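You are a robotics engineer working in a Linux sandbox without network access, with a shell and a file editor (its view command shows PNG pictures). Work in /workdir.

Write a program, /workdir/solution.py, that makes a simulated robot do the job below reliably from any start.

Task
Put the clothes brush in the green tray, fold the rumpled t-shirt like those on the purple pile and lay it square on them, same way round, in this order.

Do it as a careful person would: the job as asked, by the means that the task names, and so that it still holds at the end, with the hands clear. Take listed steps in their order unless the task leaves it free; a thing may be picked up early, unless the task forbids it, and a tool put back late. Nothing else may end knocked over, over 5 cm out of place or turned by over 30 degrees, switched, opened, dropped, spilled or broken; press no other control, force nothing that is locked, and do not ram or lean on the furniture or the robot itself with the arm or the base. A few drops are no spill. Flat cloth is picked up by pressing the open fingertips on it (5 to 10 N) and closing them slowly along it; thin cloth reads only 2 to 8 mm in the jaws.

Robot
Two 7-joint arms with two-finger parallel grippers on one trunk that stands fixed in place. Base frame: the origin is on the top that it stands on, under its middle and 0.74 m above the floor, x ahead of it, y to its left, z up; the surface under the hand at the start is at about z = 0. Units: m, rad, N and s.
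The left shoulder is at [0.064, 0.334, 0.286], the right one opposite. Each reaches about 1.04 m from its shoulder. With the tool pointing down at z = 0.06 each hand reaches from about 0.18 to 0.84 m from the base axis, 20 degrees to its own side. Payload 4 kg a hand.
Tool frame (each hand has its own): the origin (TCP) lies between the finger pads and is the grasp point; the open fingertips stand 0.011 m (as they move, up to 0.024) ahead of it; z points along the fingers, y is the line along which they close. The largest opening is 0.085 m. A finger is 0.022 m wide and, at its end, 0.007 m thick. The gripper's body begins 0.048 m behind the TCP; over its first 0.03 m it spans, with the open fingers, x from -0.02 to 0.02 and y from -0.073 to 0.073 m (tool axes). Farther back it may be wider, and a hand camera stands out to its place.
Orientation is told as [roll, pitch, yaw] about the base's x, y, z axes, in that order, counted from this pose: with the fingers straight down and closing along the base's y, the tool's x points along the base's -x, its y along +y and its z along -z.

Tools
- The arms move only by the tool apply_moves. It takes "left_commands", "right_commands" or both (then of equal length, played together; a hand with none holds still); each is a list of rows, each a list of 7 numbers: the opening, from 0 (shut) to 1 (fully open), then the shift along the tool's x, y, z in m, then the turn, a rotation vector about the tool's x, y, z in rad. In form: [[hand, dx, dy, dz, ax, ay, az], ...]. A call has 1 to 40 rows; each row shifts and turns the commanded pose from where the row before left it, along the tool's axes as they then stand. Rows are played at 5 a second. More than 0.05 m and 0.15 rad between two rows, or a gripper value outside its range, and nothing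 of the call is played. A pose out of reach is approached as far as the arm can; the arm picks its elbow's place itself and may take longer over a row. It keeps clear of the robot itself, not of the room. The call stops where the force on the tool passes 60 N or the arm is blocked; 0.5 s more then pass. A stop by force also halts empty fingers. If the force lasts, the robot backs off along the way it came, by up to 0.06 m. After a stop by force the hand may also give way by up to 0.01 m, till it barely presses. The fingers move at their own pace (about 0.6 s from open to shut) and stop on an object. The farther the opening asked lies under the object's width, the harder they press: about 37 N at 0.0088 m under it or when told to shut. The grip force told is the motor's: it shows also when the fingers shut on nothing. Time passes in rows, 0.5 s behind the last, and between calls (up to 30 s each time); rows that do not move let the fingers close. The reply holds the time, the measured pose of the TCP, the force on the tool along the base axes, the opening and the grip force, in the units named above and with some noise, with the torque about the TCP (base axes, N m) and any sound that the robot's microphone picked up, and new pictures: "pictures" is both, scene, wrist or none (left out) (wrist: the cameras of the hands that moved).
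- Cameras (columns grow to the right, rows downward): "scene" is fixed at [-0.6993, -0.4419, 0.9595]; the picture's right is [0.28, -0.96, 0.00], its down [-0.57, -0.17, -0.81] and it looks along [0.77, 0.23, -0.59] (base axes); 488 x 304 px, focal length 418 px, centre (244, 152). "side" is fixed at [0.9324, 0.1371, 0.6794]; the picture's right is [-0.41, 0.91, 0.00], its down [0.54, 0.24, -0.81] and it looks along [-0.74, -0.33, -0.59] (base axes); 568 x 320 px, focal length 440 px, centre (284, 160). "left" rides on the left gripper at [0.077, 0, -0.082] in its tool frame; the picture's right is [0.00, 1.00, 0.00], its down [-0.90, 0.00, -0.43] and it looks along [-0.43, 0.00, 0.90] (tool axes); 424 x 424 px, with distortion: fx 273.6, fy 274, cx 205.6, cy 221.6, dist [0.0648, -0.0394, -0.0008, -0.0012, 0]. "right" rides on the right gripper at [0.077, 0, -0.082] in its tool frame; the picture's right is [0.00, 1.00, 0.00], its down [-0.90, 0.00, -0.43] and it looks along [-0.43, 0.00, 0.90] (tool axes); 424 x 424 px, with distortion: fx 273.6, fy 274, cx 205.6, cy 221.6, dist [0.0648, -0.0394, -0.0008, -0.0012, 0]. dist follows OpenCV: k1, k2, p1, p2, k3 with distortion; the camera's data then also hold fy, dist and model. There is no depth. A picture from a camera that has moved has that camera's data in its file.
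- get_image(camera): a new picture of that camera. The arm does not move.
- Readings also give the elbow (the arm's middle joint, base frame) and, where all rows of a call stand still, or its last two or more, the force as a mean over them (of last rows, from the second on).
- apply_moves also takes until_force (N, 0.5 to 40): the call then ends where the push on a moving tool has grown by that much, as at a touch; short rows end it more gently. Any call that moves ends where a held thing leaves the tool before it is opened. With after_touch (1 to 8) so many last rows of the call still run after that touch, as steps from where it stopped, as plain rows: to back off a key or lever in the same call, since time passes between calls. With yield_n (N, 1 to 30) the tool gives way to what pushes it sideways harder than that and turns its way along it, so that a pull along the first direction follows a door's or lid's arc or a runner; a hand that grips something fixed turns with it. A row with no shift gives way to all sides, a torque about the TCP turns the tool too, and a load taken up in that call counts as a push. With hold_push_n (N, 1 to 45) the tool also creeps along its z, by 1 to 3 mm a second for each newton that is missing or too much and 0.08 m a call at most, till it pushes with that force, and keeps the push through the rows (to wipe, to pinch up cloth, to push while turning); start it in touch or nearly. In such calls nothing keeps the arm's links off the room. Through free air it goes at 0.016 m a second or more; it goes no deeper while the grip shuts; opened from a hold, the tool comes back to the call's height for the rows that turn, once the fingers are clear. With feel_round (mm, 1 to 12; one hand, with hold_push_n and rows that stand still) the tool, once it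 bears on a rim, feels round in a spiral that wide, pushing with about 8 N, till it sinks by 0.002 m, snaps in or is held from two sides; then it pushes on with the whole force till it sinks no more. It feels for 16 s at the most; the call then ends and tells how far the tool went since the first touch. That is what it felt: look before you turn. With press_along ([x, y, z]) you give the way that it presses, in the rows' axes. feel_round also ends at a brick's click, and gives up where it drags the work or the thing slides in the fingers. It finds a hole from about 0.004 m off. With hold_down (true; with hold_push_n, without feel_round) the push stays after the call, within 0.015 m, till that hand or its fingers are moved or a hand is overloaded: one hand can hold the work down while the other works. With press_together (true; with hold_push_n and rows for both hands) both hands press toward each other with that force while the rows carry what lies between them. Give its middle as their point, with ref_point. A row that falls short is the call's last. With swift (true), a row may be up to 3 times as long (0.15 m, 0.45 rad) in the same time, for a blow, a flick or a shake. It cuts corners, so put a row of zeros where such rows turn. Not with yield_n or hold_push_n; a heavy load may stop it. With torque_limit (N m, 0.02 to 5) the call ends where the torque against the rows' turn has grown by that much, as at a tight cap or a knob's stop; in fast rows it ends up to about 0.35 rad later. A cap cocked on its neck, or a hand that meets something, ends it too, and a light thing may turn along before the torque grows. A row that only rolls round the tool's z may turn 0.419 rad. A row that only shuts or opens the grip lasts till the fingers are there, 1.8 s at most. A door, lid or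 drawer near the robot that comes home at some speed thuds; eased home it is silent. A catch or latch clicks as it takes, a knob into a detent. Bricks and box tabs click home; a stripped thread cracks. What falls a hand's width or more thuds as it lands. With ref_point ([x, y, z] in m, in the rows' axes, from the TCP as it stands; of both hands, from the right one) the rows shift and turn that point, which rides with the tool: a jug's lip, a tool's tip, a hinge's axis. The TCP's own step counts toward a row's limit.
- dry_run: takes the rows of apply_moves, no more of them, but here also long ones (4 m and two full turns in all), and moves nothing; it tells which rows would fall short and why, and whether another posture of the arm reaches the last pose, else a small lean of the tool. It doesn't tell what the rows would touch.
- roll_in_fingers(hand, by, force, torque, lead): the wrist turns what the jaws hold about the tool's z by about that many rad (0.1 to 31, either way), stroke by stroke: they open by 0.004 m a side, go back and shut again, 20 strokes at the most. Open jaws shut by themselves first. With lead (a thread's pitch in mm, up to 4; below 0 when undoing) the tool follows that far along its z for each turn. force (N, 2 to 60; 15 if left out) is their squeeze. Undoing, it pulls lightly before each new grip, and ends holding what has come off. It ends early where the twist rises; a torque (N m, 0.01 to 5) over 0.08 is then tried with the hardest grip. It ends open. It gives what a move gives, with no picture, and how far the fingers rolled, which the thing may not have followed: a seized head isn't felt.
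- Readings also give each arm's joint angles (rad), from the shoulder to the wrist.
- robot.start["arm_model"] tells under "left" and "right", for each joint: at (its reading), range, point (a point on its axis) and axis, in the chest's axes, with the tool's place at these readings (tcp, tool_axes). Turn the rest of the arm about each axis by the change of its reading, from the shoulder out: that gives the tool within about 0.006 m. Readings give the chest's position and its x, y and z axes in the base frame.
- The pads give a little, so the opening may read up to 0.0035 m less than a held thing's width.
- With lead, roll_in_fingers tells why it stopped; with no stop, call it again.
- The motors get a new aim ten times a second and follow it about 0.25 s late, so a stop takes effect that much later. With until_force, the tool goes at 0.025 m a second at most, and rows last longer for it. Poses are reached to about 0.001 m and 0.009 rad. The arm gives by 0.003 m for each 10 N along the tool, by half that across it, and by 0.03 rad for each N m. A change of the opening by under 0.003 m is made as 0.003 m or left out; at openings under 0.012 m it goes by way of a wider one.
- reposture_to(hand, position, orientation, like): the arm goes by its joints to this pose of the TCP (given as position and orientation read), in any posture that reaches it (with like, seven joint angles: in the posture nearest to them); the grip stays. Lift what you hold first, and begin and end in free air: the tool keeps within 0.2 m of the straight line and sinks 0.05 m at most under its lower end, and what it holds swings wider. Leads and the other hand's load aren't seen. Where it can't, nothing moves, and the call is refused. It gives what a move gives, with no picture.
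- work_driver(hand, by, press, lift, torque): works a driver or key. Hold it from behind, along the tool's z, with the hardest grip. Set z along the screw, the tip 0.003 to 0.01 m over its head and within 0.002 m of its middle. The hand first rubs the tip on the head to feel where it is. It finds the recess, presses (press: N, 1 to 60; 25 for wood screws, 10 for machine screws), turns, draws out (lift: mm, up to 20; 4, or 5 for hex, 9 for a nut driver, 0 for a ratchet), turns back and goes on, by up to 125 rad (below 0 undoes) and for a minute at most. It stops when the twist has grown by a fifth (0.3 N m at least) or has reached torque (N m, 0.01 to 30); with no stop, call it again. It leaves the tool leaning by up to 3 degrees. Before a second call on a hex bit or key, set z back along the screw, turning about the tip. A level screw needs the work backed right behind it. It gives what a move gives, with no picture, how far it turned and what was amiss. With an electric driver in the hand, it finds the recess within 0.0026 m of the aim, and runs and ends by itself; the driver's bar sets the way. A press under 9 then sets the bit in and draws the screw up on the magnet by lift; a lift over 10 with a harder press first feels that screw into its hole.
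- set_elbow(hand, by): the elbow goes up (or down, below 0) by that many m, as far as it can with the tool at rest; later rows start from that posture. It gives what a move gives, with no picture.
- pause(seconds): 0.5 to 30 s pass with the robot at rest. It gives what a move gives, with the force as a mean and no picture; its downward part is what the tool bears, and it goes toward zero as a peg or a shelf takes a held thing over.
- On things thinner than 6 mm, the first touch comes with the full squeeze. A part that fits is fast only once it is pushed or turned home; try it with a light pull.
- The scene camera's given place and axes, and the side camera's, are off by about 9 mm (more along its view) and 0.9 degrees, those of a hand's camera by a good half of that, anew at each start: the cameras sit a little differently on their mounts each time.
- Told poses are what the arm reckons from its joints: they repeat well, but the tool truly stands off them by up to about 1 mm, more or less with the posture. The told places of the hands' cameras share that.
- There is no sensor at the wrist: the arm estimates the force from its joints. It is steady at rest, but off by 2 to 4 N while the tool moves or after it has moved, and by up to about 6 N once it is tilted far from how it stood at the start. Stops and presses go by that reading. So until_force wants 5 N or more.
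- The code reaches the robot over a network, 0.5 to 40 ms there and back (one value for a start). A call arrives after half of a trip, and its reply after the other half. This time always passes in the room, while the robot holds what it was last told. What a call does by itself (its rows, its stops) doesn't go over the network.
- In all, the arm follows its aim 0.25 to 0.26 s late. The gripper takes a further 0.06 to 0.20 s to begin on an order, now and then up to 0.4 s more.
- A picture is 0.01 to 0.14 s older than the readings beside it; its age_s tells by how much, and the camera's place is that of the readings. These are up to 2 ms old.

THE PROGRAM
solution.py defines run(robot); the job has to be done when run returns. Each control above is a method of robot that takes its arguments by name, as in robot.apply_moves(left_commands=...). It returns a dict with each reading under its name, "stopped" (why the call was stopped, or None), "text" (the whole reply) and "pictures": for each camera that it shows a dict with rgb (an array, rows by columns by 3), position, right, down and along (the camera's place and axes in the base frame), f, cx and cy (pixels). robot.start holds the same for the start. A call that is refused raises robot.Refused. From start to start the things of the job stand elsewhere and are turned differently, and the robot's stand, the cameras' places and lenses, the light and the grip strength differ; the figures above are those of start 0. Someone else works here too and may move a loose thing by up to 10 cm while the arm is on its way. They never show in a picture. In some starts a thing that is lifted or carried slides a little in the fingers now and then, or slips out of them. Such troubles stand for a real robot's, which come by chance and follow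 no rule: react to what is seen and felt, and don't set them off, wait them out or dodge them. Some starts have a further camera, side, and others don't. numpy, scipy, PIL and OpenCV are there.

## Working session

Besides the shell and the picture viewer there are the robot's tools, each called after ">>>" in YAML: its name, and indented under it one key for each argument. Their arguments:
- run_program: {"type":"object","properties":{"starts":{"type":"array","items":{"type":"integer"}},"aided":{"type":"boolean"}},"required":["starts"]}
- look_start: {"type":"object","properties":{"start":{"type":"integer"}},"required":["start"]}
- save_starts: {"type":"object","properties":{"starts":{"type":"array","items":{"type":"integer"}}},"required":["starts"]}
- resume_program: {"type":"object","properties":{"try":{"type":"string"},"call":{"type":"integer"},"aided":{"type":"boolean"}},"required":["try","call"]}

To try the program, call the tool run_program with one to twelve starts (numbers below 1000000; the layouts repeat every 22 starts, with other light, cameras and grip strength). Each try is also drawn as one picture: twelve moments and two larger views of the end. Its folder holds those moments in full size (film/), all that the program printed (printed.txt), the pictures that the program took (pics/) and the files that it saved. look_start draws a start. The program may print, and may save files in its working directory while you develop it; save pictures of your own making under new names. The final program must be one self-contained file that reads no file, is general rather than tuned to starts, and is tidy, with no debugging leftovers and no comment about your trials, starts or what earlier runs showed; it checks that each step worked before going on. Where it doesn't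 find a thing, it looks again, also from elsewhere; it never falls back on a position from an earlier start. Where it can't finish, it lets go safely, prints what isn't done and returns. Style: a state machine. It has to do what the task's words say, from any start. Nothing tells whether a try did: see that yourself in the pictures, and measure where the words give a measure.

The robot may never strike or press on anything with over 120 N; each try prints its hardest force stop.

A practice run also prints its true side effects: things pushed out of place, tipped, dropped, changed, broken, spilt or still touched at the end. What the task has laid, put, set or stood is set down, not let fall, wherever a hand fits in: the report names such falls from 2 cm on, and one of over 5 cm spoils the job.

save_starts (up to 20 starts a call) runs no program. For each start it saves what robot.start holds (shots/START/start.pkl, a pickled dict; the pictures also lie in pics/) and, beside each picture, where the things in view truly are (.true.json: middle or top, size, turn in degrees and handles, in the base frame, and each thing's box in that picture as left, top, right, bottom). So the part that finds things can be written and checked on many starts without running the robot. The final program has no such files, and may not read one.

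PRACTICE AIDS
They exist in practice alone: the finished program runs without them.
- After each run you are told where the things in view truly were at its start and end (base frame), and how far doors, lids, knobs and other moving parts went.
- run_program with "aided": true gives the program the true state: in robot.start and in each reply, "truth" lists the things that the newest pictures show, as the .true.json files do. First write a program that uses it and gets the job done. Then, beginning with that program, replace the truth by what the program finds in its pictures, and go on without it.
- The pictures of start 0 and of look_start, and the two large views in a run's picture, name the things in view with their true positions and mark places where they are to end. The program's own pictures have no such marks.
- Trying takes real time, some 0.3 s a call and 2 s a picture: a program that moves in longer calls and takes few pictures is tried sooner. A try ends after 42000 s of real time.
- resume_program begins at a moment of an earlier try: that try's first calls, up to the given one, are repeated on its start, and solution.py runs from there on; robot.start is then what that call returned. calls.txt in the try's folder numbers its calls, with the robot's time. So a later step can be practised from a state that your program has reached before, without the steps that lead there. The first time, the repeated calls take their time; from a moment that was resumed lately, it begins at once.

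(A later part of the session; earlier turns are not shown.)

```bash
cd /workdir && cat dev/src/40_shirt.py dev/src/45_paths.py
```

```text
# ----------------------------------------------------------------------------- the shirt

# The spread shirt in its own plane: x across, y from the hem to the collar.
HEM, ARMPIT, CUFF, SLEEVE, NECK, THROAT = 0.152, 0.152 + 0.24j, 0.195 + 0.227j, 0.245 + 0.305j, 0.052 + 0.42j, 0.403j
HALF_OUTLINE = np.array([HEM, ARMPIT, CUFF, SLEEVE, NECK])
OUTLINE = np.concatenate([HALF_OUTLINE, [THROAT], -np.conj(HALF_OUTLINE[::-1])])
OFF_SHIRT = outside(drawn(OUTLINE))
MIDDLE = 0.22j
EMBLEM, EMBLEM_MIDDLE = Box(0.285j, 1j, 0.08, 0.125), 0.274j
# Where the shirt is taken hold of: a point, and the way in from there. Foot and yoke are on a side fold's crease.
HOLDS = {"hem": (HEM, unit(-1 + 1j)), "sleeve": (SLEEVE, unit(-1 - 0.22j)),
         "shoulder": (0.13 + 0.3735j, unit(-0.51 - 0.86j)), "foot": (0.076 + 0.022j, 0), "yoke": (0.07 + 0.365j, 0)}
INSET = 0.024  # of a pinch, from the outline
STRIP_WIDTH = 0.17  # with both sides folded; it widens a little when it is lifted


def sided(own, side):
    return own if side > 0 else -np.conj(own)


def hold_point(name, side):
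    point, inward = HOLDS[name]
    return sided(point + INSET * inward, side)


@dataclass
class Lie:
    """How the shirt lies: placed at `origin`, turned by `turn`, and flat but for one crease.

    What would be to the right of the line through `crease` along `ridge` is folded over to its left.
    The fields may be arrays, to try many lies at once.
    """
    origin: complex
    turn: complex
    crease: complex = -9j
    ridge: complex = 1

    def spread(self, own):
        return self.origin + self.turn * own

    def own(self, point):
        return (point - self.origin) / self.turn

    def depth(self, point):
        return cross(self.ridge, point - self.crease)

    def across(self, point):
        return mirror(point, self.crease, self.ridge)

    def place(self, own):
        point = self.spread(own)
        return np.where(self.depth(point) < 0, self.across(point), point)

    def layers(self, point):
        """The signed distances of a point from the unfolded part and from the flap."""
        return at(OFF_SHIRT, self.own(point)), at(OFF_SHIRT, self.own(self.across(point)))

    def off(self, point):
        return np.maximum(np.minimum(*self.layers(point)), -self.depth(point))

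    def falls_open(self, first, second):
        """Whether the shirt's body is rid of the crease when it hangs from these two of its own points."""
        if self.depth(self.spread(np.array([HEM, -HEM, ARMPIT + 0.1j, -np.conj(ARMPIT + 0.1j), THROAT]))).min() > -0.015:
            return True
        sides, line = np.sign(self.depth(self.spread(np.array([first, second])))), unit(second - first)
        down = self.turn * 1j * line * np.sign(cross(line, MIDDLE - first))
        return sides[0] != sides[1] or sides[0] * cross(self.ridge, down) < -0.4


def fit_lie(mask, creased):
    """The lie that best explains a silhouette, and its misfit in metres."""
    distance, contour = outside(mask), border(mask)
    edge, outline, middle = spaced(contour, 64), spaced(OUTLINE, 56), GRID[mask].mean()
    rng = np.random.default_rng(0)

    def lies(params):
        x, y, angle, offset, slant = np.moveaxis(params[..., None], -2, 0)
        turn, ridge = np.exp(1j * angle), np.exp(1j * slant)
        return Lie(x + 1j * y - turn * MIDDLE, turn, middle - 1j * ridge * offset, ridge)

    def misfit(params):
        lie = lies(params)
        return (np.clip(at(distance, lie.place(outline)), 0, 0.04).mean(1)
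                + np.minimum(np.abs(lie.off(edge)), 0.04).mean(1))

    creases = [(9.0, 0.0)]
    if creased:
        ring = flat(cv2.approxPolyDP(np.float32(xyz(hull(contour), 0)[:, :2]), 0.01, True)[:, 0])
        sides = np.roll(ring, -1) - ring
        creases = [(cross(unit(sides[k]), middle - ring[k]), np.angle(sides[k]))
                   for k in np.argsort(-np.abs(sides))[:7] if abs(sides[k]) > 0.07]
    fits = [minimise(misfit, rng.uniform(-1, 1, (4000, 5)) * [0.12, 0.12, np.pi, 0, 0]
                     + [middle.real, middle.imag, 0, *crease], [0.02, 0.02, 0.12, 0.006, 0.03]) for crease in creases]
    params, cost = min(fits, key=lambda fit: fit[1])
    return Lie(*(complex(value[0]) for value in vars(lies(params)).values())), cost


@dataclass
class Grip:
    """A place to pinch, and the direction for the jaws to close in."""
    point: complex
    closing: complex
    height: float = 0.002  # of the fingertips


class Cloth:
    """The shirt as seen from above: its silhouette, what shows of its print, and the cells that were hidden."""

    def __init__(self, mask, emblem, hidden):
        self.mask, self.emblem, self.hidden, self.points = mask, emblem, hidden, GRID[mask]
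        self.middle = self.points.mean()

    @staticmethod
    def extreme(points, outward):
        reach = dot(outward, points)
        foremost = (reach > reach.max() - 0.005) & (np.abs(points - points[reach.argmax()]) < 0.04)
        return points[foremost].mean() + 0.003 * outward

    def edge(self, near, outward, breadth=FINGER_WIDTH):
        """Where a line through a point leaves the cloth."""
        offsets = (self.points - near) / outward
        offsets = offsets[(np.abs(offsets.real) < 0.06) & (np.abs(offsets.imag) < breadth / 2)]
        if not len(offsets):
            raise Setback("an edge of the shirt was not found")
        return near + outward * (offsets.real.max() + CELL / 2)

    def tip_grip(self, tip, inset=0.014):
        inward = unit(self.points[np.abs(self.points - tip) < 0.05].mean() - tip)
        return Grip(tip + inset * inward, 1j * inward)

    def tips(self):
        """The corners that stick out."""
        found = []
        for outward in np.exp(1j * np.arange(0, 2 * np.pi, 0.13)):
            tip = self.extreme(self.points, outward)
            bulk = np.mean(at(self.mask, tip + 0.04 * np.exp(1j * np.arange(0, 2 * np.pi, 0.1))))
            found.append((bulk, tip))
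        tips = []
        for bulk, tip in sorted(found, key=lambda entry: entry[0]):
            if (bulk < 0.42 or len(tips) < 2) and at(self.mask, self.tip_grip(tip, 0.012).point) \
                    and all(abs(tip - other) > 0.05 for other in tips):
                tips.append(tip)
        return tips

    def hold_grip(self, lie, hold, partner):
        """The grip on a named part, or None if the part is missing or shares its place with another."""
        own, inward = (sided(value, hold[1]) for value in HOLDS[hold[0]])
        point = complex(lie.place(own))
        outward, closing = (unit(point - complex(lie.place(own + 0.005 * way)))
                            for way in (inward, 1j * unit(hold_point(*partner) - hold_point(*hold))))
        near = self.points[np.abs(self.points - point) < 0.05]
        if len(near) < 30:
            return None
        if lie.depth(point) < 0.05:
            tip = self.extreme(near, lie.ridge * np.sign(dot(lie.ridge, point - self.middle)))
            return self.tip_grip(tip, 0.02) if abs(tip - point) < 0.042 and hold[0] != "shoulder" else None
        if max(lie.layers(point - INSET * outward)) < 0.02:
            return None
        if hold[0] == "shoulder":
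            near = near[np.abs(cross(outward, near - point)) < 0.012]
        tip = self.extreme(near, outward) if len(near) else np.inf
        if hold[0] == "hem":
            closing = outward  # a pleat along the hem would roll it up
        return Grip(tip - INSET * outward, closing) if abs(tip - point) < 0.035 else None

    def crease_grips(self, lie, side, outset=0.0):
        """The grips for folding one side under."""
        foot, yoke = (lie.spread(hold_point(name, side) + side * outset) for name in ("foot", "yoke"))
        return {"foot": Grip(self.edge(foot, -1j * lie.turn) + 1j * lie.turn * HOLDS["foot"][0].imag, lie.turn),
                "yoke": Grip(yoke, lie.turn)}

    def squared(self, along):
        """A folded shirt's box, with its axis near `along`, and how far its edges stray from straight lines."""
        for _ in range(3):
            offsets = (self.points - self.middle) / along
            start, end = np.quantile(offsets.real, [0.002, 0.998])
            places = np.linspace(start + 0.02, end - 0.035, 12)
            slices = [offsets.imag[np.abs(offsets.real - place) < 0.008] for place in places]
            right, left = np.array([(across.min(), across.max()) for across in slices]).T
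            slope, shift = np.polyfit(places, (left + right) / 2, 1)
            box = Box(self.middle + along * ((start + end) / 2 * (1 + 1j * slope) + 1j * shift),
                      along * unit(1 + 1j * slope), end - start + CELL / 2, np.max(left - right))
            along = box.along
        return box, max(np.ptp(edge - np.polyval(np.polyfit(places, edge, 1), places)) for edge in (left, right))

    def trunk_lie(self, pivot, near, turn=0j, side=0):
        """The lie that puts an own point near a place and fits the body's edges, or those of one side of it."""
        trunk = spaced(OUTLINE, 100)
        trunk = trunk[(np.abs(trunk.real) < HEM + 0.001) & (side * trunk.real > -0.055)]
        centre, turn, _ = fit_outline(trunk - pivot, self.mask, self.hidden, near, 0.03, turn)
        return Lie(centre - turn * pivot, turn)

    def is_flat(self, lie, side):
        """Whether one side of the body and its middle lie flat; the sleeve may be tucked in."""
        off, across = lie.off(GRID), side * lie.own(GRID).real
        missing = (outside(self.mask | self.hidden) > 0.004) & (off < -0.01) & (across > -0.055) & (across < 0.125)
        return area(missing) < 2e-4 and area(self.mask & (off > 0.025) & (across > -0.055)) < 3e-4

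    def ready_side(self, side):
        """The lie of the shirt if it is face up and this side can be folded, or else None."""
        if area(self.emblem) < 8e-4:
            return None
        emblem = GRID[self.emblem].mean()
        lie = self.trunk_lie(EMBLEM_MIDDLE, emblem, side=side)
        return lie if abs(lie.own(emblem) - EMBLEM_MIDDLE) < 0.024 and self.is_flat(lie, side) else None

    def is_folded(self, lie, side):
        """Whether this side is folded at its crease, and the other side's sleeve lies out."""
        sleeve = lie.spread(-side * 0.176 + 1j * np.linspace(0.25, 0.34, 10))
        beyond = self.mask & (side * lie.own(GRID).real > STRIP_WIDTH / 2 + 0.017)
        return area(beyond) < 3e-4 and at(self.mask | self.hidden, sleeve).any()

    def face(self, lie):
        """1 if the unfolded part lies with its print up, -1 if down, 0 if that can't be told."""
        printed = GRID[self.emblem]
        near_emblem = EMBLEM.mask(0.025)
        up, down = (at(near_emblem, lie.own(points)).sum() * CELL ** 2 for points in (printed, lie.across(printed)))
        if max(up, down) > 4e-4:
            return 1 if up > down else -1
        own = GRID[EMBLEM.mask()]
        bare = np.maximum(*lie.layers(lie.place(own))) > 0.015
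        if bare.mean() < 0.3:
            return 0
        return -1 if np.median(lie.depth(lie.spread(own[bare]))) > 0 else 1


# ----------------------------------------------------------------------------- paths for pinching and carrying

TIP = 0.021  # the nearly shut fingertips stand so far ahead of the TCP
ON_CLOTH, HOVER = 0.002, 0.11  # heights of the fingertips
SWEEP = 0.03  # the opened fingers stroke so far on, to flatten the pleat that they held
UNFIT = 50.0
# The twists, and the tilts (splay + i pitch), from which the poses of a path are chosen.
NEAT_POSES = np.array([0, np.pi]), np.add.outer(np.arange(-8, 9) * 0.13, 1j * np.arange(-4, 5) * 0.2).ravel()
LOOSE_POSES = np.arange(20) * np.pi / 10, np.concatenate(
    [[0]] + [size * np.exp(2j * np.pi * np.arange(count) / count) for size, count in ((0.2, 6), (0.42, 8), (0.66, 8))])


@dataclass
class Plan:
    """Each hand's positions and axes: above its pinch, at it, and so on to the release, the sweep and above that."""
    cost: float = UNFIT
    paths: dict = None
    lands: np.ndarray = None  # points where it will lie

    def part(self, rows):
        return {hand: (positions[rows], axes[rows]) for hand, (positions, axes) in self.paths.items()}

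    def undone(self):
        """The way back from the pinch."""
        return replace(self, paths=self.part([0, 1, 0]))

    def widened(self, by):
        """The same plan with the hands so much farther apart."""
        shift = xyz(unit(flat(self.paths["left"][0] - self.paths["right"][0])) * by / 2, 0)
        return replace(self, paths={hand: (positions + SIDE[hand] * shift, axes)
                                    for hand, (positions, axes) in self.paths.items()})


def cheapest(plans):
    return min([Plan(), *plans], key=lambda plan: plan.cost)


class Ways:
    """The poses that a hand may have at each row of a track, and the best path through them.

    A row has the fingertips' x, y and z, and the angle along which the jaws should close. The tool may
    twist about the vertical, splay about the line of closing, and pitch about the pinched ridge.
    In `neat` work it only pitches, as the other two turns would wring the cloth.
    """

    def __init__(self, site, hand, track, neat):
        twist, tilt = (values.ravel() for values in np.meshgrid(*(NEAT_POSES if neat else LOOSE_POSES)))
        yaw = track[:, 3:] + np.pi / 2 + twist
        tilt = tilt + (not neat) * easy_lean(hand, flat(track), track[:, 2] + TIP)[:, None] / np.exp(1j * yaw)
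        skewed = np.abs(tilt[1].imag) > 0.15
        tilt[1] = tilt[1].real  # both fingertips have to meet the table
        splay = tilt.real
        self.axes = turn_about(2, yaw) @ turn_about(0, tilt.imag) @ tool_axes(0.0, splay + 0j)
        self.positions = track[:, None, :3] - TIP / 2 * self.axes[..., 2]
        self.positions[..., 2] += (TIP * np.cos(splay) + FINGER_WIDTH * np.abs(np.sin(splay))) / 2
        self.positions[[0, -1]] -= xyz(HOVER * flat(self.axes[[0, -1], ..., 2]), 0)  # it comes and goes lengthwise
        joints, strain = posture(hand, self.positions, self.axes)
        self.balls = np.float32(body(hand, joints, Arms.ELBOW_SLACK))
        gap = site.gap(self.balls)
        weight = np.full((len(track), 1), 1.5 / len(track))
        weight[[1, -3]] = [[1], [0.5]]
        self.cost = (weight * (np.sin(twist) ** 2 + 0.7 * strain + 0.5 * np.abs(tilt) ** 2)
                     + 0.3 * ramp(gap, 0.02, 0.003) + UNFIT * ((strain > 1.3) | (gap < 0)))
        self.cost[1] += 1.5 * splay[1] ** 2 + UNFIT * (np.abs(splay[1]) > 0.95) + neat * UNFIT * skewed
        joints = np.float32(joints)
        squares = (joints ** 2).sum(-1)
        moves = squares[:-1, :, None] + squares[1:, None] - 2 * joints[:-1] @ joints[1:].transpose(0, 2, 1)
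        wringing = (np.abs(np.angle(np.exp(1j * (twist[:, None] - twist))))
                    + (1 if neat else 0.2) * np.abs(splay[:-1, :, None] - splay[1:, None]))
        wringing[[0, -1]] *= 0.1
        self.moves = np.float32(0.25 * moves + UNFIT * (moves > 3) + (20 if neat else 0.8) * wringing)
        self.choose(0 * self.cost)

    def choose(self, extra):
        """Find the cheapest path, with these further costs of the poses."""
        total, came = self.cost[0] + extra[0], []
        for moves, cost in zip(self.moves, (self.cost + extra)[1:]):
            totals = np.float32(total[:, None]) + moves
            came.append(totals.argmin(0))
            total = totals.min(0) + cost
        picks = [total.argmin()]
        for origins in came[::-1]:
            picks.insert(0, origins[picks[0]])
        self.picks = np.arange(len(picks)), np.array(picks)
        self.total = total.min() - extra[self.picks].sum()


def make_plan(site, tracks, neat, cost=0.0, sweep=SWEEP):
    """Paths along {hand: track}, from pinch to release, that keep the arms clear of everything."""
    ways, heading = {}, unit(sum(flat(track[-1] - track[-2]) for track in tracks.values()))
    for hand, track in tracks.items():
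        swept, above = track[-1] + [*xyz(sweep * heading, 0.004), 0], np.array([0, 0, HOVER, 0])
        ways[hand] = Ways(site, hand, np.vstack([track[0] + above, track, swept, swept + above]), neat)
        if ways[hand].total >= UNFIT:
            return Plan()

    def arm(hand):
        if hand in ways:
            return ways[hand].balls[ways[hand].picks]
        return body(hand, posture(hand, *parked(hand))[0], Arms.ELBOW_SLACK)[None]

    def nearness(gap):
        return 0.15 * ramp(gap, 0.04, 0.015) + 2 * ramp(gap, 0.018, 0.008)

    for care in (0.1, 0.4, 1.0):
        for hand, way in ways.items():
            gap = gap_between(way.balls, arm(OTHER[hand])[:, None])
            extra = nearness(gap)
            extra[[0, -1]] += 0.3 * ramp(gap[[0, -1]], 0.09, 0.03)
            way.choose(care * extra)
    gap = gap_between(arm("left"), arm("right"))
    cost += sum(way.total for way in ways.values()) + nearness(gap).sum() + UNFIT * (gap.min() < 0.008)
    return Plan(cost, {hand: (way.positions[way.picks], way.axes[way.picks]) for hand, way in ways.items()})
```

```bash
cd /workdir && cat dev/src/50_plans.py
```

```text
# ----------------------------------------------------------------------------- planning the folds

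# The shirt lies face up. Each fold is made by pinching up its crease, so that the flap hangs, and by setting the
# crease down again with the flap beneath. The first side fold also takes the shirt to where it can be stacked
# from, and the cross fold is set down on the pile.
LAY_HEIGHT = 0.012  # of the fingertips, where they let go
TUCK = [(0.155, 0.14), (0.004, LAY_HEIGHT)]  # how a crease is set down: distance behind its place, and height
TAUT = 0.008  # a crease is stretched by so much
CHEST, CHEST_SPAN = 0.224, 0.1  # from the collar to the cross fold, and between the two pinches on it
OVERHANG = 0.03  # the folded shirt first hangs so far over the pile's edge, and is then drawn up
HARDEST_FOLD = 20.0  # a plan that costs more is not worth trying


def plan_second_fold(site, foot, yoke, side):
    """Fold a side under where the shirt lies."""
    up = unit(yoke - foot)
    outward = side * up / 1j
    inward, height, taut = through([(0, ON_CLOTH, 0)] + [(*key, TAUT / 2) for key in TUCK], [4, 4]).T
    tracks = [np.column_stack([xyz(point - inward * outward + taut * away, height), np.angle(outward) + 0 * height])
              for point, away in ((foot, -up), (yoke, up))]
    return cheapest(make_plan(site, dict(zip(hands, tracks)), neat=True) for hands in (HANDS, HANDS[::-1]))


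def plan_stack(site, start, up, height=0.001):
    """Lift the strip by its cross fold, carry it to the pile's collar end, and draw it on to the pile."""
    pile, hang = site.pile, CHEST - 0.02
    end = pile.centre + pile.along * (PILE_LENGTH / 2 - hang)
    top, brink, low = PILE_HEIGHT + hang + 0.03, PILE_HEIGHT + hang - OVERHANG, PILE_HEIGHT + 0.022
    keys = [(start, height), (start, 0.7 * hang), (start, top), (end + (hang + 0.035) * pile.along, top),
            (end + (hang + 0.035) * pile.along, brink + 0.005), (end + (hang - 0.02) * pile.along, brink),
            (end + 0.015 * pile.along, low + 0.006), (end, low)]
    plans = []
    for way in (1, -1):
        first, last = np.angle(way * up), np.angle(way * pile.along)
        early = np.clip(last - first, -0.55, 0.55)
        angles = [first, first + early / 2, first + early] + [last] * 5
        x, y, height, angle = through([(point.real, point.imag, z, turn) for (point, z), turn in zip(keys, angles)],
                                      [2, 2, 6, 1, 1, 4, 1]).T
        across = 0.5j * CHEST_SPAN * np.exp(1j * angle)
        plans.append(make_plan(site, {hand: np.column_stack([xyz(x + 1j * y + SIDE[hand] * across, height), angle])
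                                      for hand in HANDS}, neat=True, sweep=0))
    return cheapest(plans)


# ----------------------------------------------------------------------------- planning where to lay the shirt

DRAG = 0.055  # cloth that is laid down is pulled this much farther, to smooth it
LIFT_ROWS = 5


def crowding(left, right):
    """The cost of the arms' nearness, with the hands above these points."""
    apart = np.minimum(off_segment(left, BASE["right"], right), off_segment(right, BASE["left"], left))
    crossed = ((cross(left - BASE["left"], BASE["right"] - BASE["left"])
                * cross(left - BASE["left"], right - BASE["left"]) < 0)
               & (cross(right - BASE["right"], BASE["left"] - BASE["right"])
                  * cross(right - BASE["right"], left - BASE["right"]) < 0))
    return ramp(apart, 0.22, 0.135) + 9 * crossed


def elbowing(left, right):
    """The same for points so near each other that the tools have to lean apart."""
    middle = (left + right) / 2
    natural = unit(unit(BASE["left"] - middle) - unit(BASE["right"] - middle))
    reach = np.maximum(np.abs(left - BASE["left"]), np.abs(right - BASE["right"]))
    return ramp(reach, 0.6, 0.76) + ramp(dot(natural, unit(left - right)), 0.25, -0.15)


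def two_hands(site, left, right, nearness=crowding):
    """A rough cost of the hands working at these points of the table."""
    return at(site.ease["left"], left) + at(site.ease["right"], right) + nearness(left, right)


def any_two_hands(site, *stops, nearness=crowding):
    """The same for pairs of points in turn, whichever hand takes which."""
    return np.min([np.max([two_hands(site, *pair[::way], nearness) for pair in stops], 0) for way in (1, -1)], 0)


def aloft(site, hand, point):
    """A rough cost of a hand being high above a point."""
    reach = np.abs(point - BASE[hand])
    return (ramp(reach, 0.78, 0.93) + ramp(reach, 0.24, 0.15) + ramp(off_segment(0, BASE[hand], point), 0.2, 0.12)
            + ramp(off_segment(BASE[OTHER[hand]], BASE[hand], point), 0.26, 0.16) + ramp(at(site.tall, point), 0.08, 0.05))


def finishing_cost(site, spread, side):
    """A rough cost of folding this side and stacking a shirt whose own points `spread` takes to the table."""
    crease, pile = np.array([hold_point("foot", side), hold_point("yoke", side)]), site.pile
    pair = np.array([0.5, -0.5]) * CHEST_SPAN
    at_pile = np.array([max(elbowing(*(pile.centre + pile.along * (end + 1j * way * pair))) for end in (-0.09, 0.14))
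                        for way in (1, -1)])
    return (any_two_hands(site, spread(crease), spread(crease - side * TUCK[0][0]))
            + np.min([two_hands(site, *spread(1j * (NECK.imag - CHEST) - way * pair), elbowing) + extra
                      for way, extra in zip((1, -1), at_pile - at_pile.min())], 0))


class Lays:
    """The places where cloth that hangs from the hands could be laid, and what they cost.

    `shape` has points of the laid cloth: x from the right hand to the left one, y behind the hands.
    Cloth that is `folding` hangs from a crease.
    """

    def __init__(self, site, hands, span, shape, folding=False):
        self.site, self.span, self.shape, self.folding = site, span, shape, folding
        self.length = shape.imag.max()
        self.rear = self.length + DRAG + 0.03  # so far behind its place the cloth is let down
        self.end, self.back, side = (values.ravel() for values in np.meshgrid(
            GRID[::4, ::4][site.room[::4, ::4] > 0.02], np.exp(1j * np.arange(40) * np.pi / 20), (1, -1)[:len(hands)]))
        self.line = self.back / (1j * side)
        self.cost = 0.6 * sum(at(site.ease[hand], self.place(SIDE[hand] * span / 2)) for hand in hands)
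        self.keep(self.cost < 3)
        stops = {hand: self.place(SIDE[hand] * span / 2 + 1j * np.linspace(0, self.rear, 7)) for hand in hands}
        for hand in hands:
            skimmed = self.place(SIDE[hand] * span / 2 + 1j * np.linspace(0.015 - SWEEP, DRAG + 0.04, 5))
            self.cost += 0.6 * aloft(site, hand, stops[hand][1:]).max(0) + ramp(at(site.room, skimmed).min(0), 0.05, 0.02)
        if len(hands) == 2:
            self.cost += 0.6 * crowding(**stops)[[0, -1]].sum(0)
        self.keep(self.cost < 4)
        for room, shift, weight, most in ((site.room, 0, 1.0, 0.03), (site.clear, 1j * (DRAG + 0.015), 0.5, 0.07)):
            room = at(room, self.place(shape + shift))
            cramped = ramp(room, 0.035, 0.0)
            self.cost += weight * (0.5 * cramped.max(0) + 3 * cramped.mean(0))
            self.keep(room.min(0) > -most)
        self.keep(np.argsort(self.cost)[:30000 if folding else 8000])

    def keep(self, which):
        self.end, self.back, self.line, self.cost = (values[which] for values in
                                                     (self.end, self.back, self.line, self.cost))

    def place(self, points):
        """Where each lay takes these points of the shape."""
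        return self.end + np.multiply.outer(np.real(points), self.line) + np.multiply.outer(np.imag(points), self.back)

    def unlike(self, k):
        """How far each lay is from this one."""
        return np.abs(self.end - self.end[k]) + 0.15 * (np.abs(self.back - self.back[k]) + np.abs(self.line - self.line[k]))

    def tracks(self, k, grips, middle):
        """Lift the cloth until it hangs, carry it over, and pull it down along the table."""
        points, low = [grip.point for grip in grips.values()], min(grip.height for grip in grips.values())
        centre, first_line = np.mean(points), points[0] - points[-1]
        start, finish = np.angle(first_line / 1j), np.angle(self.line[k] / 1j)
        top = self.length + 0.07
        # The way down: distance behind the place, height, and the rows that lead there.
        descent = [(self.rear, top, 7), (self.rear - 0.01, self.length + 0.02, 1)]
        if self.folding:
            span = abs(first_line) + TAUT
            descent += [(DRAG + 0.175, 0.16, 2), (*TUCK[0], 2), (*TUCK[1], 4)]
        else:
            span = self.span
            descent += [(DRAG + 0.09, 0.09, 4), (DRAG + 0.035, 0.035, 2), (0.035, 0.03, 2), (0.015, LAY_HEIGHT, 1)]
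        keys = [(centre, low, start, abs(first_line), 1), ((centre + middle) / 2, top + low, start, span, 0)]
        keys += [(self.end[k] + behind * self.back[k], height, finish, span, 0) for behind, height, _ in descent]
        x, y, height, angle, width, twisted = through([(point.real, point.imag, *rest) for point, *rest in keys],
                                                      [LIFT_ROWS] + [rows for _, _, rows in descent]).T
        tracks = {}
        for hand, grip in grips.items():
            point = x + 1j * y + SIDE[hand] * 0.5j * width * np.exp(1j * angle)
            closing = angle if len(grips) == 2 else np.unwrap(np.angle(point - BASE[hand]))
            twist = np.angle((grip.closing / np.exp(1j * closing[0])) ** 2) / 2
            tracks[hand] = np.column_stack([xyz(point, height), closing + twist * (twisted if len(grips) == 2 else 1)])
        return tracks

    def plan(self, grips, middle, outlook, tries=6):
        """The best plan from these grips, counting the cost of the work to come after each lay."""
        cost, best = self.cost + outlook, Plan()
        for hand, grip in grips.items():
            over = self.place(SIDE[hand] * self.span / 2 + 1j * self.rear)
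            cost += 0.3 * aloft(self.site, hand, np.linspace((grip.point + middle) / 2, over, 6)[1:-1]).max(0)
        for _ in range(tries):
            if not len(cost) or cost.min() + 1 > best.cost:
                break
            k = cost.argmin()
            plan = make_plan(self.site, self.tracks(k, grips, middle), self.folding, cost[k])
            best = cheapest([best, replace(plan, lands=self.place(self.shape)[:, k])])
            cost[self.unlike(k) < (0.01 if self.folding else 0.12)] = np.inf
        return best


def plan_draw_out(site, middle, grips):
    """Lift the shirt by one of these (grip, cost) and lay it out as a strip."""
    strip = spaced(np.array([0, 0.08 + 0.2j, 0.06 + 0.38j, 0.52j, -0.06 + 0.38j, -0.08 + 0.2j]), 24)
    best = Plan()
    for hand in HANDS:
        lays = Lays(site, [hand], 0.0, strip)
        outlook = np.mean([any_two_hands(site, lays.place(np.array([0.02j, end]))) for end in (0.42j, 0.5j)], 0)
        for grip, extra in sorted(grips, key=lambda entry: entry[1]):
            if aloft(site, hand, grip.point) < 4 and extra + 1 < best.cost:
                best = cheapest([best, lays.plan({hand: grip}, middle, outlook + extra, tries=3)])
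    return best


def plan_open_strip(site, cloth, ends):
    """Lift a strip by both ends, so that it unrolls, and lay it out."""
    sail = spaced(np.array([0.25, 0.2 + 0.18j, 0.08 + 0.3j, -0.08 + 0.3j, -0.2 + 0.18j, -0.25]), 30)
    lays = Lays(site, HANDS, abs(ends[0].point - ends[1].point) + 0.03, np.append(sail, 0.55 * sail + 0.05j))
    outlook = np.mean([np.minimum(*(extra + any_two_hands(site, lays.place(sided(np.array([end, 0.07 + 0.27j]), side)))
                                    for end, extra in ((0.24, 0), (-0.24, 1)))) for side in (1, -1)], 0)
    return cheapest(lays.plan(dict(zip(HANDS, grips)), cloth.middle, outlook) for grips in (ends, ends[::-1])
                    if two_hands(site, grips[0].point, grips[1].point) < 9)


# The ways to hang the shirt: the left and the right hand's hold, and the chance that it then lies flat.
HANGS = {((left, side), (right, side if left != right else -side)): chance for side in (1, -1)
         for left, right, chance in (("hem", "hem", 0.7), ("hem", "sleeve", 0.3), ("sleeve", "hem", 0.3),
                                     ("shoulder", "shoulder", 0.2), ("sleeve", "sleeve", 0))}
# The ways to hang it for the first side fold.
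FOLDS = [((left, side), (right, side)) for side in (1, -1) for left, right in (("foot", "yoke"), ("yoke", "foot"))]


class Strategy:
    """Looks several lays ahead, to get the shirt flat and face up, and then to where it can be stacked from."""

    ONE_MORE, HOPELESS, REHEARSALS = 3.0, 40.0, 12

    def __init__(self, site):
        self.site, self.lays, self.again, self.outlook = site, {}, {}, {}
        for fold in FOLDS:
            self.outlook[fold] = self.rehearse(fold)
        best = {fold: self.lowest(fold) for fold in FOLDS}
        retake, finish = {}, {}
        for hang in HANGS:
            spread = self.spreader(hang)
            retake[hang] = {other: two_hands(site, *spread(np.array([hold_point(*hold) for hold in other])))
                            for other in (*HANGS, *FOLDS)}
            finish[hang] = np.min([retake[hang][fold] + best[fold] for fold in FOLDS], 0) + 99 * self.face_down(spread)
            best[hang] = self.HOPELESS
        for _ in range(12):
            for hang, chance in HANGS.items():
                again = self.ONE_MORE + np.min([retake[hang][other] + best[other] for other in HANGS], 0)
                self.again[hang], self.outlook[hang] = again, again + chance * np.minimum(finish[hang] - again, 0)
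                best[hang] = self.lowest(hang)

    @staticmethod
    def kind(hang):
        return hang[0][0], hang[1][0]

    @staticmethod
    def face_down(spread):
        middle, across, up = spread(MIDDLE + np.array([0, 0.01, 0.01j]))
        return cross(across - middle, up - middle) < 0

    def lowest(self, hang):
        return (self.lays[self.kind(hang)].cost + self.outlook[hang]).min(initial=self.HOPELESS)

    def spreader(self, hang):
        """The function that takes points of the face-up shirt to where each lay of this hang puts them."""
        left, right = (hold_point(*hold) for hold in hang)

        def hanging(own):
            point = (own - (left + right) / 2) / unit(left - right)
            return point.real + 1j * np.abs(point.imag)

        if self.kind(hang) not in self.lays:
            outline = spaced(OUTLINE, 36)
            shape = hanging(np.concatenate([OUTLINE, outline, MIDDLE + 0.55 * (outline[::2] - MIDDLE),
                                            np.linspace(left, right, 6)]))
            if hang[0][0] == hang[1][0]:
                shape = np.clip(shape.real, -0.195, 0.195) + 1j * shape.imag  # loose sleeves need little room
            self.lays[self.kind(hang)] = Lays(self.site, HANDS, abs(left - right), shape, hang in FOLDS)
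        return lambda own: self.lays[self.kind(hang)].place(hanging(own))

    def rehearse(self, fold):
        """Plan what follows the most promising lays of a first fold; return its cost, which is UNFIT for the rest."""
        spread, side = self.spreader(fold), -fold[0][1]
        lays = self.lays[self.kind(fold)]
        foot, yoke, chest, collar = spread(np.array([hold_point("foot", side), hold_point("yoke", side),
                                                     1j * (NECK.imag - CHEST), THROAT]))
        estimate = lays.cost + finishing_cost(self.site, spread, side) + 99 * self.face_down(spread)
        outlook = np.full(len(estimate), UNFIT)
        for _ in range(self.REHEARSALS):
            if estimate.min(initial=UNFIT) > self.HOPELESS / 2 or (outlook < 3).sum() >= 4:
                break
            k = estimate.argmin()
            cost = plan_stack(self.site, chest[k], unit(collar[k] - chest[k])).cost
            if cost < HARDEST_FOLD:
                outlook[k] = 0.6 * (cost + plan_second_fold(self.site, foot[k], yoke[k], side).cost)
            estimate += 4 * min(outlook[k] / 6, 2) * np.exp(-(lays.unlike(k) / 0.12) ** 2) + 99 * (lays.unlike(k) < 0.05)
        return outlook

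    def plan_first_fold(self, cloth, ready):
        """Of the {side: lie} that are ready, the side to fold first, and its plan."""
        options = []
        for fold in FOLDS:
            side = fold[0][1]
            if side in ready:
                grips = [cloth.crease_grips(ready[side], side)[name] for name, _ in fold]
                if two_hands(self.site, grips[0].point, grips[1].point) < 12:
                    lays = self.lays[self.kind(fold)]
                    options.append((side, lays.plan(dict(zip(HANDS, grips)), cloth.middle, self.outlook[fold], tries=4)))
        return min(options, key=lambda option: option[1].cost, default=(0, Plan()))

    def plan_hang(self, cloth, lie, recent):
        """The next hang and its plan; hangs like the `recent` ones are the less likely to help."""
        face, options, best = cloth.face(lie), [], (None, Plan())
        for hang in HANGS:
            grips = cloth.hold_grip(lie, *hang), cloth.hold_grip(lie, *hang[::-1])
            if all(grips):
                mirrored = tuple((name, -side) for name, side in hang)
                opens = lie.falls_open(*(hold_point(*hold) for hold in hang))
                after = self.outlook if opens else self.again
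                outlook = (((1 + face) * after[hang] + (1 - face) * after[mirrored]) / 2 + 2 * (not opens)
                           + 0.8 * sum(set(self.kind(hang)) == set(self.kind(other)) for other in recent)
                           + 0.5 * two_hands(self.site, grips[0].point, grips[1].point))
                lays = self.lays[self.kind(hang)]
                options.append(((lays.cost + outlook).min(initial=UNFIT), hang, lays, grips, outlook))
        for estimate, hang, lays, grips, outlook in sorted(options, key=lambda option: option[0]):
            if estimate + 1 < best[1].cost:
                plan = lays.plan(dict(zip(HANDS, grips)), cloth.middle, outlook)
                best = (hang, plan) if plan.cost < best[1].cost else best
        return best
```

```bash
cd /workdir && cat dev/src/60_job.py
```

```text
# ----------------------------------------------------------------------------- the job

class Job:
    """The state machine. Each state is a method that does its step and returns the next state."""

    STEPS = "put the brush in the green tray", "fold the t-shirt", "lay it on the pile"
    MAX_SETBACKS, MAX_PINCHES = 20, 60

    def __init__(self, robot):
        self.site = Site()
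        self.arms = Arms(robot, self.site)
        self.eyes = Eyes(robot, self.arms)
        self.to_do = list(self.STEPS)
        self.fallback = self.survey
        self.surveys = self.setbacks = self.pinches = 0
        self.brush = self.brush_hand = self.brush_tilt = None
        self.expected = None  # points where the shirt should be
        self.held_at = []  # where the hands last let go of it
        self.cloth = self.lie = self.ready = self.strip = self.strategy = self.pile_print = None
        self.hangs, self.first_side, self.first_folds, self.shallow_pinches, self.over_pile = [], 0, 0, 0, False

    def run(self):
        state = self.survey
        while state and self.setbacks <= self.MAX_SETBACKS and self.pinches <= self.MAX_PINCHES:
            try:
                state = state()
            except Setback as setback:
                print(f"{state.__name__}: {setback}")
                self.setbacks += 1
                self.let_go()
                state = self.fallback
        self.let_go()
        try:
            self.arms.travel({})
        except Setback as setback:
            print(f"The arms stay where they are: {setback}")
        print("Not done: " + "; ".join(self.to_do) if self.to_do else "Done.")

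    # ------------------------------------------------------------------------- finding things

    def survey(self):
        """Look all round, and find the table and the things on it."""
        self.fallback = self.survey
        views = self.eyes.survey((0.3, 0.37, 0.25)[self.surveys % 3])
        self.surveys += 1
        self.site.chart(views)
        within = self.site.within()
        pile, tray = pick_out_pile(views, within), find_tray(views, within)
        if pile is None or tray is None:
            raise Setback("the pile or the tray was not found")
        self.site.arrange(pile, tray)
        shirt, _ = self.shirt_in(views)
        self.expected, self.strategy = GRID[self.site.room > 0 if shirt is None else shirt], None
        if len(self.to_do) < 3:
            return self.inspect
        self.brush = (find_brush(views, pile.mask(0.06), PILE_HEIGHT + BRUSH_HEIGHT)
                      or find_brush(views, self.site.within(-0.01), BRUSH_HEIGHT))
        if self.brush is None:
            raise Setback("the brush was not found")
        return self.take_brush

    def follow_moves(self, view):
        """Note it if this view shows the pile or the tray in a new place."""
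        pile, tray = self.site.pile, self.site.tray
        labels = view.from_above(PILE_HEIGHT)
        if np.mean(labels[pile.mask(-0.015)] == TABLE) > 0.15 and np.mean(labels[pile.mask(0.03)] == UNSEEN) < 0.2:
            moved, misfit = find_pile([view], pile.centre)
            pile = moved if misfit < 0.009 else pile
        tray = find_tray([view], self.site.within()) or tray
        if abs(pile.centre - self.site.pile.centre) + abs(tray.centre - self.site.tray.centre) > 0.012:
            self.site.arrange(pile, tray)
            self.strategy = None

    def shirt_in(self, views):
        """The shirt's silhouette in these views (or None), and the labels that it was cut from."""
        labels = np.zeros(GRID.shape, np.uint8)
        for view in views:
            seen = np.where(view.shadow(self.site.pile, PILE_HEIGHT), UNSEEN, view.from_above(0.004))
            labels = np.where(labels == UNSEEN, seen, labels)
        found = patches(solid((labels == PURPLE) & self.site.within(0.012)), 0.012)
        return (found[0] if found else None), labels

    def see_shirt(self):
        """Look until the whole shirt has been seen."""
        views, wanted = [], self.expected
        never_seen = self.site.room < 0.012
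        for _ in range(3):
            views.append(self.eyes.look(wanted, unlike=views))
            self.follow_moves(views[-1])
            shirt, labels = self.shirt_in(views)
            blind = (labels == UNSEEN) & ~never_seen & (True if shirt is None else outside(shirt) < 0.012)
            if area(blind) < 2e-4:
                break
            wanted = GRID[blind]
        if shirt is None:
            self.fallback, self.over_pile = self.take_off if self.over_pile else self.survey, False
            raise Setback("the shirt was not found")
        self.over_pile = False
        self.cloth = Cloth(shirt, (outside(shirt) < -0.012) & np.isin(labels, (TABLE, ELSE)), labels == UNSEEN)
        self.expected = self.cloth.points
        return self.cloth

    def check_beneath(self, hand, mask, kinds, height, around):
        """Before going down: make sure that a thing is still where it was, and nothing else has come."""
        labels = self.eyes.view(hand).from_above(height)
        near, distance = (np.abs(GRID - around) < 0.09) & (labels != UNSEEN), outside(mask)
        inside, beside = near & (distance < -0.008), near & (distance > 0.02) & (self.site.room > 0.03)
        if np.isin(labels[inside], (TABLE, FLOOR)).sum() > 0.4 * inside.sum() + 10 \
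                or np.isin(labels[beside], kinds).sum() > 0.25 * beside.sum() + 20:
            raise Setback("something has been moved")

    # ------------------------------------------------------------------------- the brush

    def see_brush(self):
        """The brush from close by, and the height of its back."""
        views = []
        for height in (0.46, 0.66):
            views.insert(0, self.eyes.look(self.brush.corners(0.03 * height / 0.2), height, unlike=views))
            self.follow_moves(views[0])
            for top in (PILE_HEIGHT + BRUSH_HEIGHT, BRUSH_HEIGHT):
                within = self.site.within(-0.01) if top == BRUSH_HEIGHT else self.site.pile.mask(0.1)
                brush = find_brush(views, within, top)
                if brush and (top == BRUSH_HEIGHT or at(self.site.pile.mask(), brush.centre)):
                    self.brush = brush
                    return brush, top
        self.fallback = self.survey
        raise Setback("the brush was not found")

    def brush_in_tray(self):
        return at(self.site.tray.mask(-0.002), self.brush.corners(-0.004)).all()

    def take_brush(self):
        self.fallback = self.take_brush
        brush, top = self.see_brush()
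        if self.brush_in_tray():
            return self.check_brush
        height = top - 0.009
        hand, self.brush_tilt, axes = plan_brush(self.site, brush, height)
        self.brush_hand = hand
        self.arms.travel({hand: (xyz(brush.centre, height + 0.1), axes)}, 0.072)
        seen = self.eyes.view(hand).from_above(top)
        if np.isin(seen[brush.mask(-0.004) & (seen != UNSEEN)], WOODEN).mean() < 0.75:
            raise Setback("the brush has been moved")
        self.arms.follow(self.arms.straight({hand: [0, 0, -0.06]}, 0.03))
        self.arms.play(self.arms.straight({hand: [0, 0, -0.04]}, 0.02), until_force=8)
        self.arms.set_fingers([hand], 0.022)
        self.arms.follow(self.arms.straight({hand: [0, 0, 0.24 - height]}))
        if not 0.028 < self.arms.width(hand) < 0.052:
            raise Setback("the brush is not in the fingers")
        return self.place_brush

    def place_brush(self):
        hand = self.brush_hand
        for _ in range(3):
            tray = self.site.tray
            cost, axes = plan_into_tray(self.site, hand, self.brush_tilt)
            if cost >= UNFIT:
                raise Setback("the tray is out of reach")
            self.arms.travel({hand: (xyz(tray.centre, 0.24), axes)})
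            self.brush = replace(self.brush, centre=tray.centre)
            self.arms.follow(self.arms.straight({hand: [0, 0, -0.1]}))
            labels = self.eyes.view(hand).from_above(TRAY_HEIGHT / 2)
            if area((labels == GREEN) & ~tray.mask(0.018) & tray.mask(0.15)) < 5e-4 \
                    and area((labels == TABLE) & tray.mask(-0.018)) < 5e-4:
                break
            self.arms.rise([hand], 0.24)
            self.follow_moves(self.eyes.look(tray.corners(0.1)))
        else:
            raise Setback("the tray was not found under the brush")
        self.arms.follow(self.arms.straight({hand: [0, 0, -0.08]}, 0.025))
        self.arms.play(self.arms.straight({hand: [0, 0, -0.038]}, 0.02), until_force=5)
        self.arms.set_fingers([hand], 0.062)
        self.arms.rise([hand])
        return self.check_brush

    def check_brush(self):
        self.see_brush()
        if not self.brush_in_tray():
            raise Setback("the brush is not in the tray")
        return self.inspect

    # ------------------------------------------------------------------------- handling cloth

    def pinch(self, plan, thick=False, opening=0.04):
        """Go to a plan's first points, press the fingertips on the cloth there, and close them."""
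        if plan.cost >= UNFIT:
            raise Setback("the shirt cannot be reached for this step")
        arms, low = self.arms, plan.part(1)
        self.pinches += 1
        arms.travel(plan.part(0), opening)
        for hand, (position, _) in low.items():
            if position[2] < PILE_HEIGHT:
                self.check_beneath(hand, self.cloth.mask, (PURPLE, GREEN), 0.015 if thick else 0.005, flat(position))
        last = 0.04 if thick else 0.03
        arms.trace({hand: ([position + [0, 0, last]], [axes]) for hand, (position, axes) in low.items()}, 0.035)
        if thick:
            arms.play(arms.straight(dict.fromkeys(low, [0, 0, -last]), rows=2), until_force=8)
        else:
            arms.follow({hand: (position + np.outer([0.016, 0.007, 0], [0, 0, 1]), [axes] * 3)
                         for hand, (position, axes) in low.items()})
        arms.follow(arms.straight(dict.fromkeys(low, [0, 0, 0.002]), rows=5),
                    dict.fromkeys(low, np.linspace(opening, 0, 6)[1:]))
        self.check_grip(low)

    def check_grip(self, hands):
        if not all(self.arms.holds(hand) for hand in hands):
            raise Setback("the cloth is not in the fingers")

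    def carry(self, paths, step):
        self.arms.trace(paths, step)
        self.check_grip(paths)

    def release(self, plan):
        """Let go, stroke the pinched pleat out forwards, and take the hands away."""
        arms, hands = self.arms, list(plan.paths)
        self.held_at = [flat(arms.pose[hand][0]) for hand in hands]
        arms.set_fingers(hands, 0.024)
        arms.trace(plan.part(slice(-2, -1)), 0.016)
        arms.trace({hand: ([positions[-2] + [0, 0, 0.04], positions[-1]], axes[-2:])
                    for hand, (positions, axes) in plan.paths.items()}, 0.045)

    def lay(self, plan, thick=False, stretch=0.0):
        """Hang the shirt up and lay it out; two hands first pull it taut, by `stretch` at most."""
        arms, top = self.arms, LIFT_ROWS + 1
        self.pinch(plan, thick)
        self.expected = plan.lands
        if len(plan.paths) == 2:
            slack = (0.045 + stretch / 2) * np.clip((np.arange(len(plan.paths["left"][0])) - 1) / LIFT_ROWS, 0, 1)
            self.carry(plan.widened(-slack).part(slice(2, top + 1)), 0.07)
            line = flat(plan.paths["left"][0][top] - plan.paths["right"][0][top])
            pull = xyz(unit(line) * (0.045 + stretch) / 2, 0)
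            arms.play(arms.straight({"left": pull, "right": -pull}, 0.01), until_force=5)
            self.check_grip(HANDS)
            plan = plan.widened(abs(flat(arms.pose["left"][0] - arms.pose["right"][0])) - abs(line) - 0.008)
        else:
            self.carry(plan.part(slice(2, top + 1)), 0.08)
        self.carry(plan.part(slice(top, -2)), 0.055)
        self.release(plan)

    def let_go(self):
        """Set down what the hands hold on a free part of the table, open them and lift them clear."""
        arms = self.arms
        for attempt in (self.carry_aside, self.set_down, lambda: arms.set_fingers(HANDS, 0.06),
                        lambda: arms.rise(HANDS, 0.2)):
            try:
                attempt()
            except Setback as setback:
                print(f"letting go: {setback}")

    def carry_aside(self):
        """If a hand is up with a load, take it to where the table is free."""
        arms = self.arms
        loaded = [hand for hand in HANDS if arms.holds(hand) and arms.pose[hand][0][2] > 0.095]
        if not loaded:
            return
        hand = min(loaded, key=lambda hand: abs(abs(flat(arms.pose[hand][0]) - BASE[hand]) - 0.45))
        arms.set_fingers([OTHER[hand]], 0.06)
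        position, axes = arms.pose[hand]
        cost = self.site.ease[hand] + ramp(self.site.room, 0.2, 0.1) + np.abs(GRID - flat(position))
        place = GRID.ravel()[cost.argmin()]
        turned = turn_about(2, np.angle((place - BASE[hand]) / (flat(position) - BASE[hand]))) @ axes
        arms.travel({hand: (xyz(place, 0.3), turned)})
        self.expected, self.held_at = Box(place, 1, 0.3, 0.3).corners(), []
        if len(self.to_do) == 3:
            self.brush = replace(self.brush, centre=place)

    def set_down(self):
        arms = self.arms
        heights = {hand: arms.pose[hand][0][2] for hand in HANDS if arms.holds(hand)}
        if heights and min(heights.values()) > 0.04:
            arms.play(arms.straight(dict.fromkeys(heights, [0, 0, min(0.14 - min(heights.values()), 0)]), 0.03))
            arms.play(arms.straight({hand: [0, 0, 0.027 - arms.pose[hand][0][2]] for hand in heights}), until_force=6)

    # ------------------------------------------------------------------------- spreading the shirt

    def inspect(self):
        """See how the shirt lies, and choose what to do with it."""
        self.fallback = self.inspect
        self.to_do = list(self.STEPS[1:])
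        cloth = self.see_shirt()
        self.ready = {side: lie for side in (1, -1) if (lie := cloth.ready_side(side))}
        return self.fold_first if self.ready and self.first_folds < 3 else self.make_out

    def make_out(self):
        """Find the shirt's parts in its silhouette, if they can be told."""
        cloth, self.first_folds = self.cloth, 0
        plain, misfit = fit_lie(cloth.mask, creased=False)
        self.lie = cloth.trunk_lie(MIDDLE, plain.spread(MIDDLE), plain.turn)
        if misfit < 0.024 and cloth.is_flat(self.lie, 1) and cloth.is_flat(self.lie, -1):
            return self.spread
        creased, creased_misfit = fit_lie(cloth.mask, creased=True)
        self.lie, misfit = (creased, creased_misfit) if creased_misfit < 0.8 * misfit else (plain, misfit)
        if misfit < 0.016:
            return self.spread
        self.lie = None
        return self.open_strip if len(self.held_at) == 1 else self.draw_out

    def planner(self):
        self.strategy = self.strategy or Strategy(self.site)
        return self.strategy

    def draw_out(self):
        """Lift the shirt by the corner farthest from where it was last held, and lay it out long."""
        cloth, held = self.cloth, self.held_at or [self.cloth.middle]
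        far = {tip: off_segment(tip, held[0], held[-1]) for tip in cloth.tips()}
        plan = plan_draw_out(self.site, cloth.middle, [(cloth.tip_grip(tip), 30 * (max(far.values()) - far[tip]))
                                                       for tip in far])
        if plan.cost >= UNFIT:
            inner = GRID[outside(cloth.mask) < -0.012]
            ease = np.min([at(self.site.ease[hand], inner) for hand in HANDS], 0)
            plan = plan_draw_out(self.site, cloth.middle, [(Grip(inner[ease.argmin()], 1), 0)])
        self.lay(plan, thick=True)
        return self.inspect

    def open_strip(self):
        """Take a strip by both its ends, so that it unrolls."""
        tips = self.cloth.tips()
        ends = max(((a, b) for a in tips for b in tips), key=lambda pair: abs(pair[0] - pair[1]))
        if abs(ends[0] - ends[1]) < NECK.imag:
            return self.draw_out
        plan = plan_open_strip(self.site, self.cloth, [self.cloth.tip_grip(tip) for tip in ends])
        if plan.cost >= UNFIT:
            return self.draw_out
        self.lay(plan, stretch=0.07)
        return self.inspect

    def spread(self):
        """Take the shirt by two known parts, and lay it out flat, in the end face up."""
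        hang, plan = self.planner().plan_hang(self.cloth, self.lie, self.hangs[-3:])
        if plan.cost >= UNFIT:
            return self.draw_out
        self.hangs.append(hang)
        self.lay(plan, stretch=0.015)
        return self.inspect

    # ------------------------------------------------------------------------- folding

    def start_over(self, reason):
        print(f"Spreading the shirt again: {reason}")
        self.held_at = []
        return self.inspect

    def fold_first(self):
        """Hang the shirt from one side's crease, and lay it with that side beneath where it can be stacked from."""
        self.first_side, plan = self.planner().plan_first_fold(self.cloth, self.ready)
        if plan.cost >= 1.5 * HARDEST_FOLD:
            return self.make_out
        self.first_folds += 1
        self.pinch(plan)
        self.expected = plan.lands
        self.carry(plan.part(slice(2, -7)), 0.045)
        self.carry(plan.part(slice(-7, -2)), 0.03)
        self.release(plan)
        return self.check_first

    def check_first(self):
        self.fallback = self.check_first
        cloth = self.see_shirt()
        self.lie = cloth.ready_side(-self.first_side)
        if not self.lie or not cloth.is_folded(self.lie, self.first_side):
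            return self.start_over("the first side fold is off")
        return self.fold_second

    def fold_second(self):
        """Fold the other side under. This crease rolls out less than the first, so it is pinched farther out."""
        grips = self.cloth.crease_grips(self.lie, -self.first_side, outset=0.006)
        plan = plan_second_fold(self.site, grips["foot"].point, grips["yoke"].point, -self.first_side)
        if plan.cost >= UNFIT:
            return self.start_over("the second side cannot be reached")
        self.pinch(plan)
        self.carry(plan.part(slice(2, -2)), 0.03)
        self.release(plan)
        self.shallow_pinches = 0
        return self.check_strip

    def check_strip(self):
        self.fallback = self.check_strip
        cloth = self.see_shirt()
        self.strip, ragged = cloth.squared(1j * self.lie.turn)
        emblem = (GRID[cloth.emblem] - self.strip.centre) / self.strip.along
        if (ragged > 0.018 or not -0.015 < self.strip.width - STRIP_WIDTH < 0.027
                or abs(self.strip.length - NECK.imag) > 0.025 or len(emblem) < 30 or abs(emblem.imag.mean()) > 0.016):
            return self.start_over("the side folds are off")
        return self.stack

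    # ------------------------------------------------------------------------- stacking

    def see_pile(self):
        views = []
        for height in (0.5, 0.6):
            views.insert(0, self.eyes.look(self.site.pile.corners(0.03), height, unlike=views))
            pile, misfit = find_pile(views, self.site.pile.centre)
            self.pile_print = print_on(pile, merged(views, PILE_HEIGHT))
            if misfit < 0.007 and self.pile_print is not None:
                self.site.arrange(pile, self.site.tray)
                return
        self.fallback = self.survey
        raise Setback("the pile was not found")

    def stack(self):
        """Lift the strip by its cross fold, and lay it on the pile."""
        self.see_pile()
        strip = self.strip
        plan = plan_stack(self.site, strip.centre + strip.along * (strip.length / 2 - CHEST), strip.along,
                          0.001 - 0.001 * self.shallow_pinches)
        if plan.cost >= UNFIT:
            return self.start_over("the folded shirt cannot be reached")
        self.pinch(plan, opening=0.052 + 0.004 * self.shallow_pinches)
        if min(map(self.arms.width, HANDS)) < 0.0042 and self.shallow_pinches < 2:
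            self.shallow_pinches += 1
            self.release(plan.undone())
            return self.check_strip
        self.over_pile = True
        self.carry(plan.part(slice(2, -2)), 0.035)
        self.release(plan)
        self.to_do = list(self.STEPS[2:])
        return self.check_stack

    def check_stack(self):
        """Nothing may stick out beyond the pile, and the print has to be where the pile's was."""
        self.fallback, pile = self.check_stack, self.site.pile
        labels = self.eyes.look(pile.corners(0.03), 0.5).from_above(PILE_HEIGHT + 0.012)
        stack = patches(solid(labels == PURPLE) | pile.mask(), 0)[0]
        emblem = print_on(pile, labels)
        bounds = replace(pile, width=pile.width + 0.01).mask(0.022)
        if (stack & ~bounds).sum() > 5 or emblem is None or abs(emblem - self.pile_print) > 0.035:
            return self.take_off
        self.to_do = []
        return None

    def take_off(self):
        """Lift the shirt off the pile by its middle, to fold it again."""
        print("The shirt does not lie neatly on the pile.")
        self.fallback, pile = self.inspect, self.site.pile
        grips = [(Grip(pile.centre - 0.03 * pile.along, pile.along * turn, PILE_HEIGHT + 0.004), 0) for turn in (1, 1j)]
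        self.over_pile, self.expected = True, GRID[self.site.room > 0.1]
        self.lay(plan_draw_out(self.site, pile.centre, grips), thick=True)
        return self.inspect


def run(robot):
    Job(robot).run()
```

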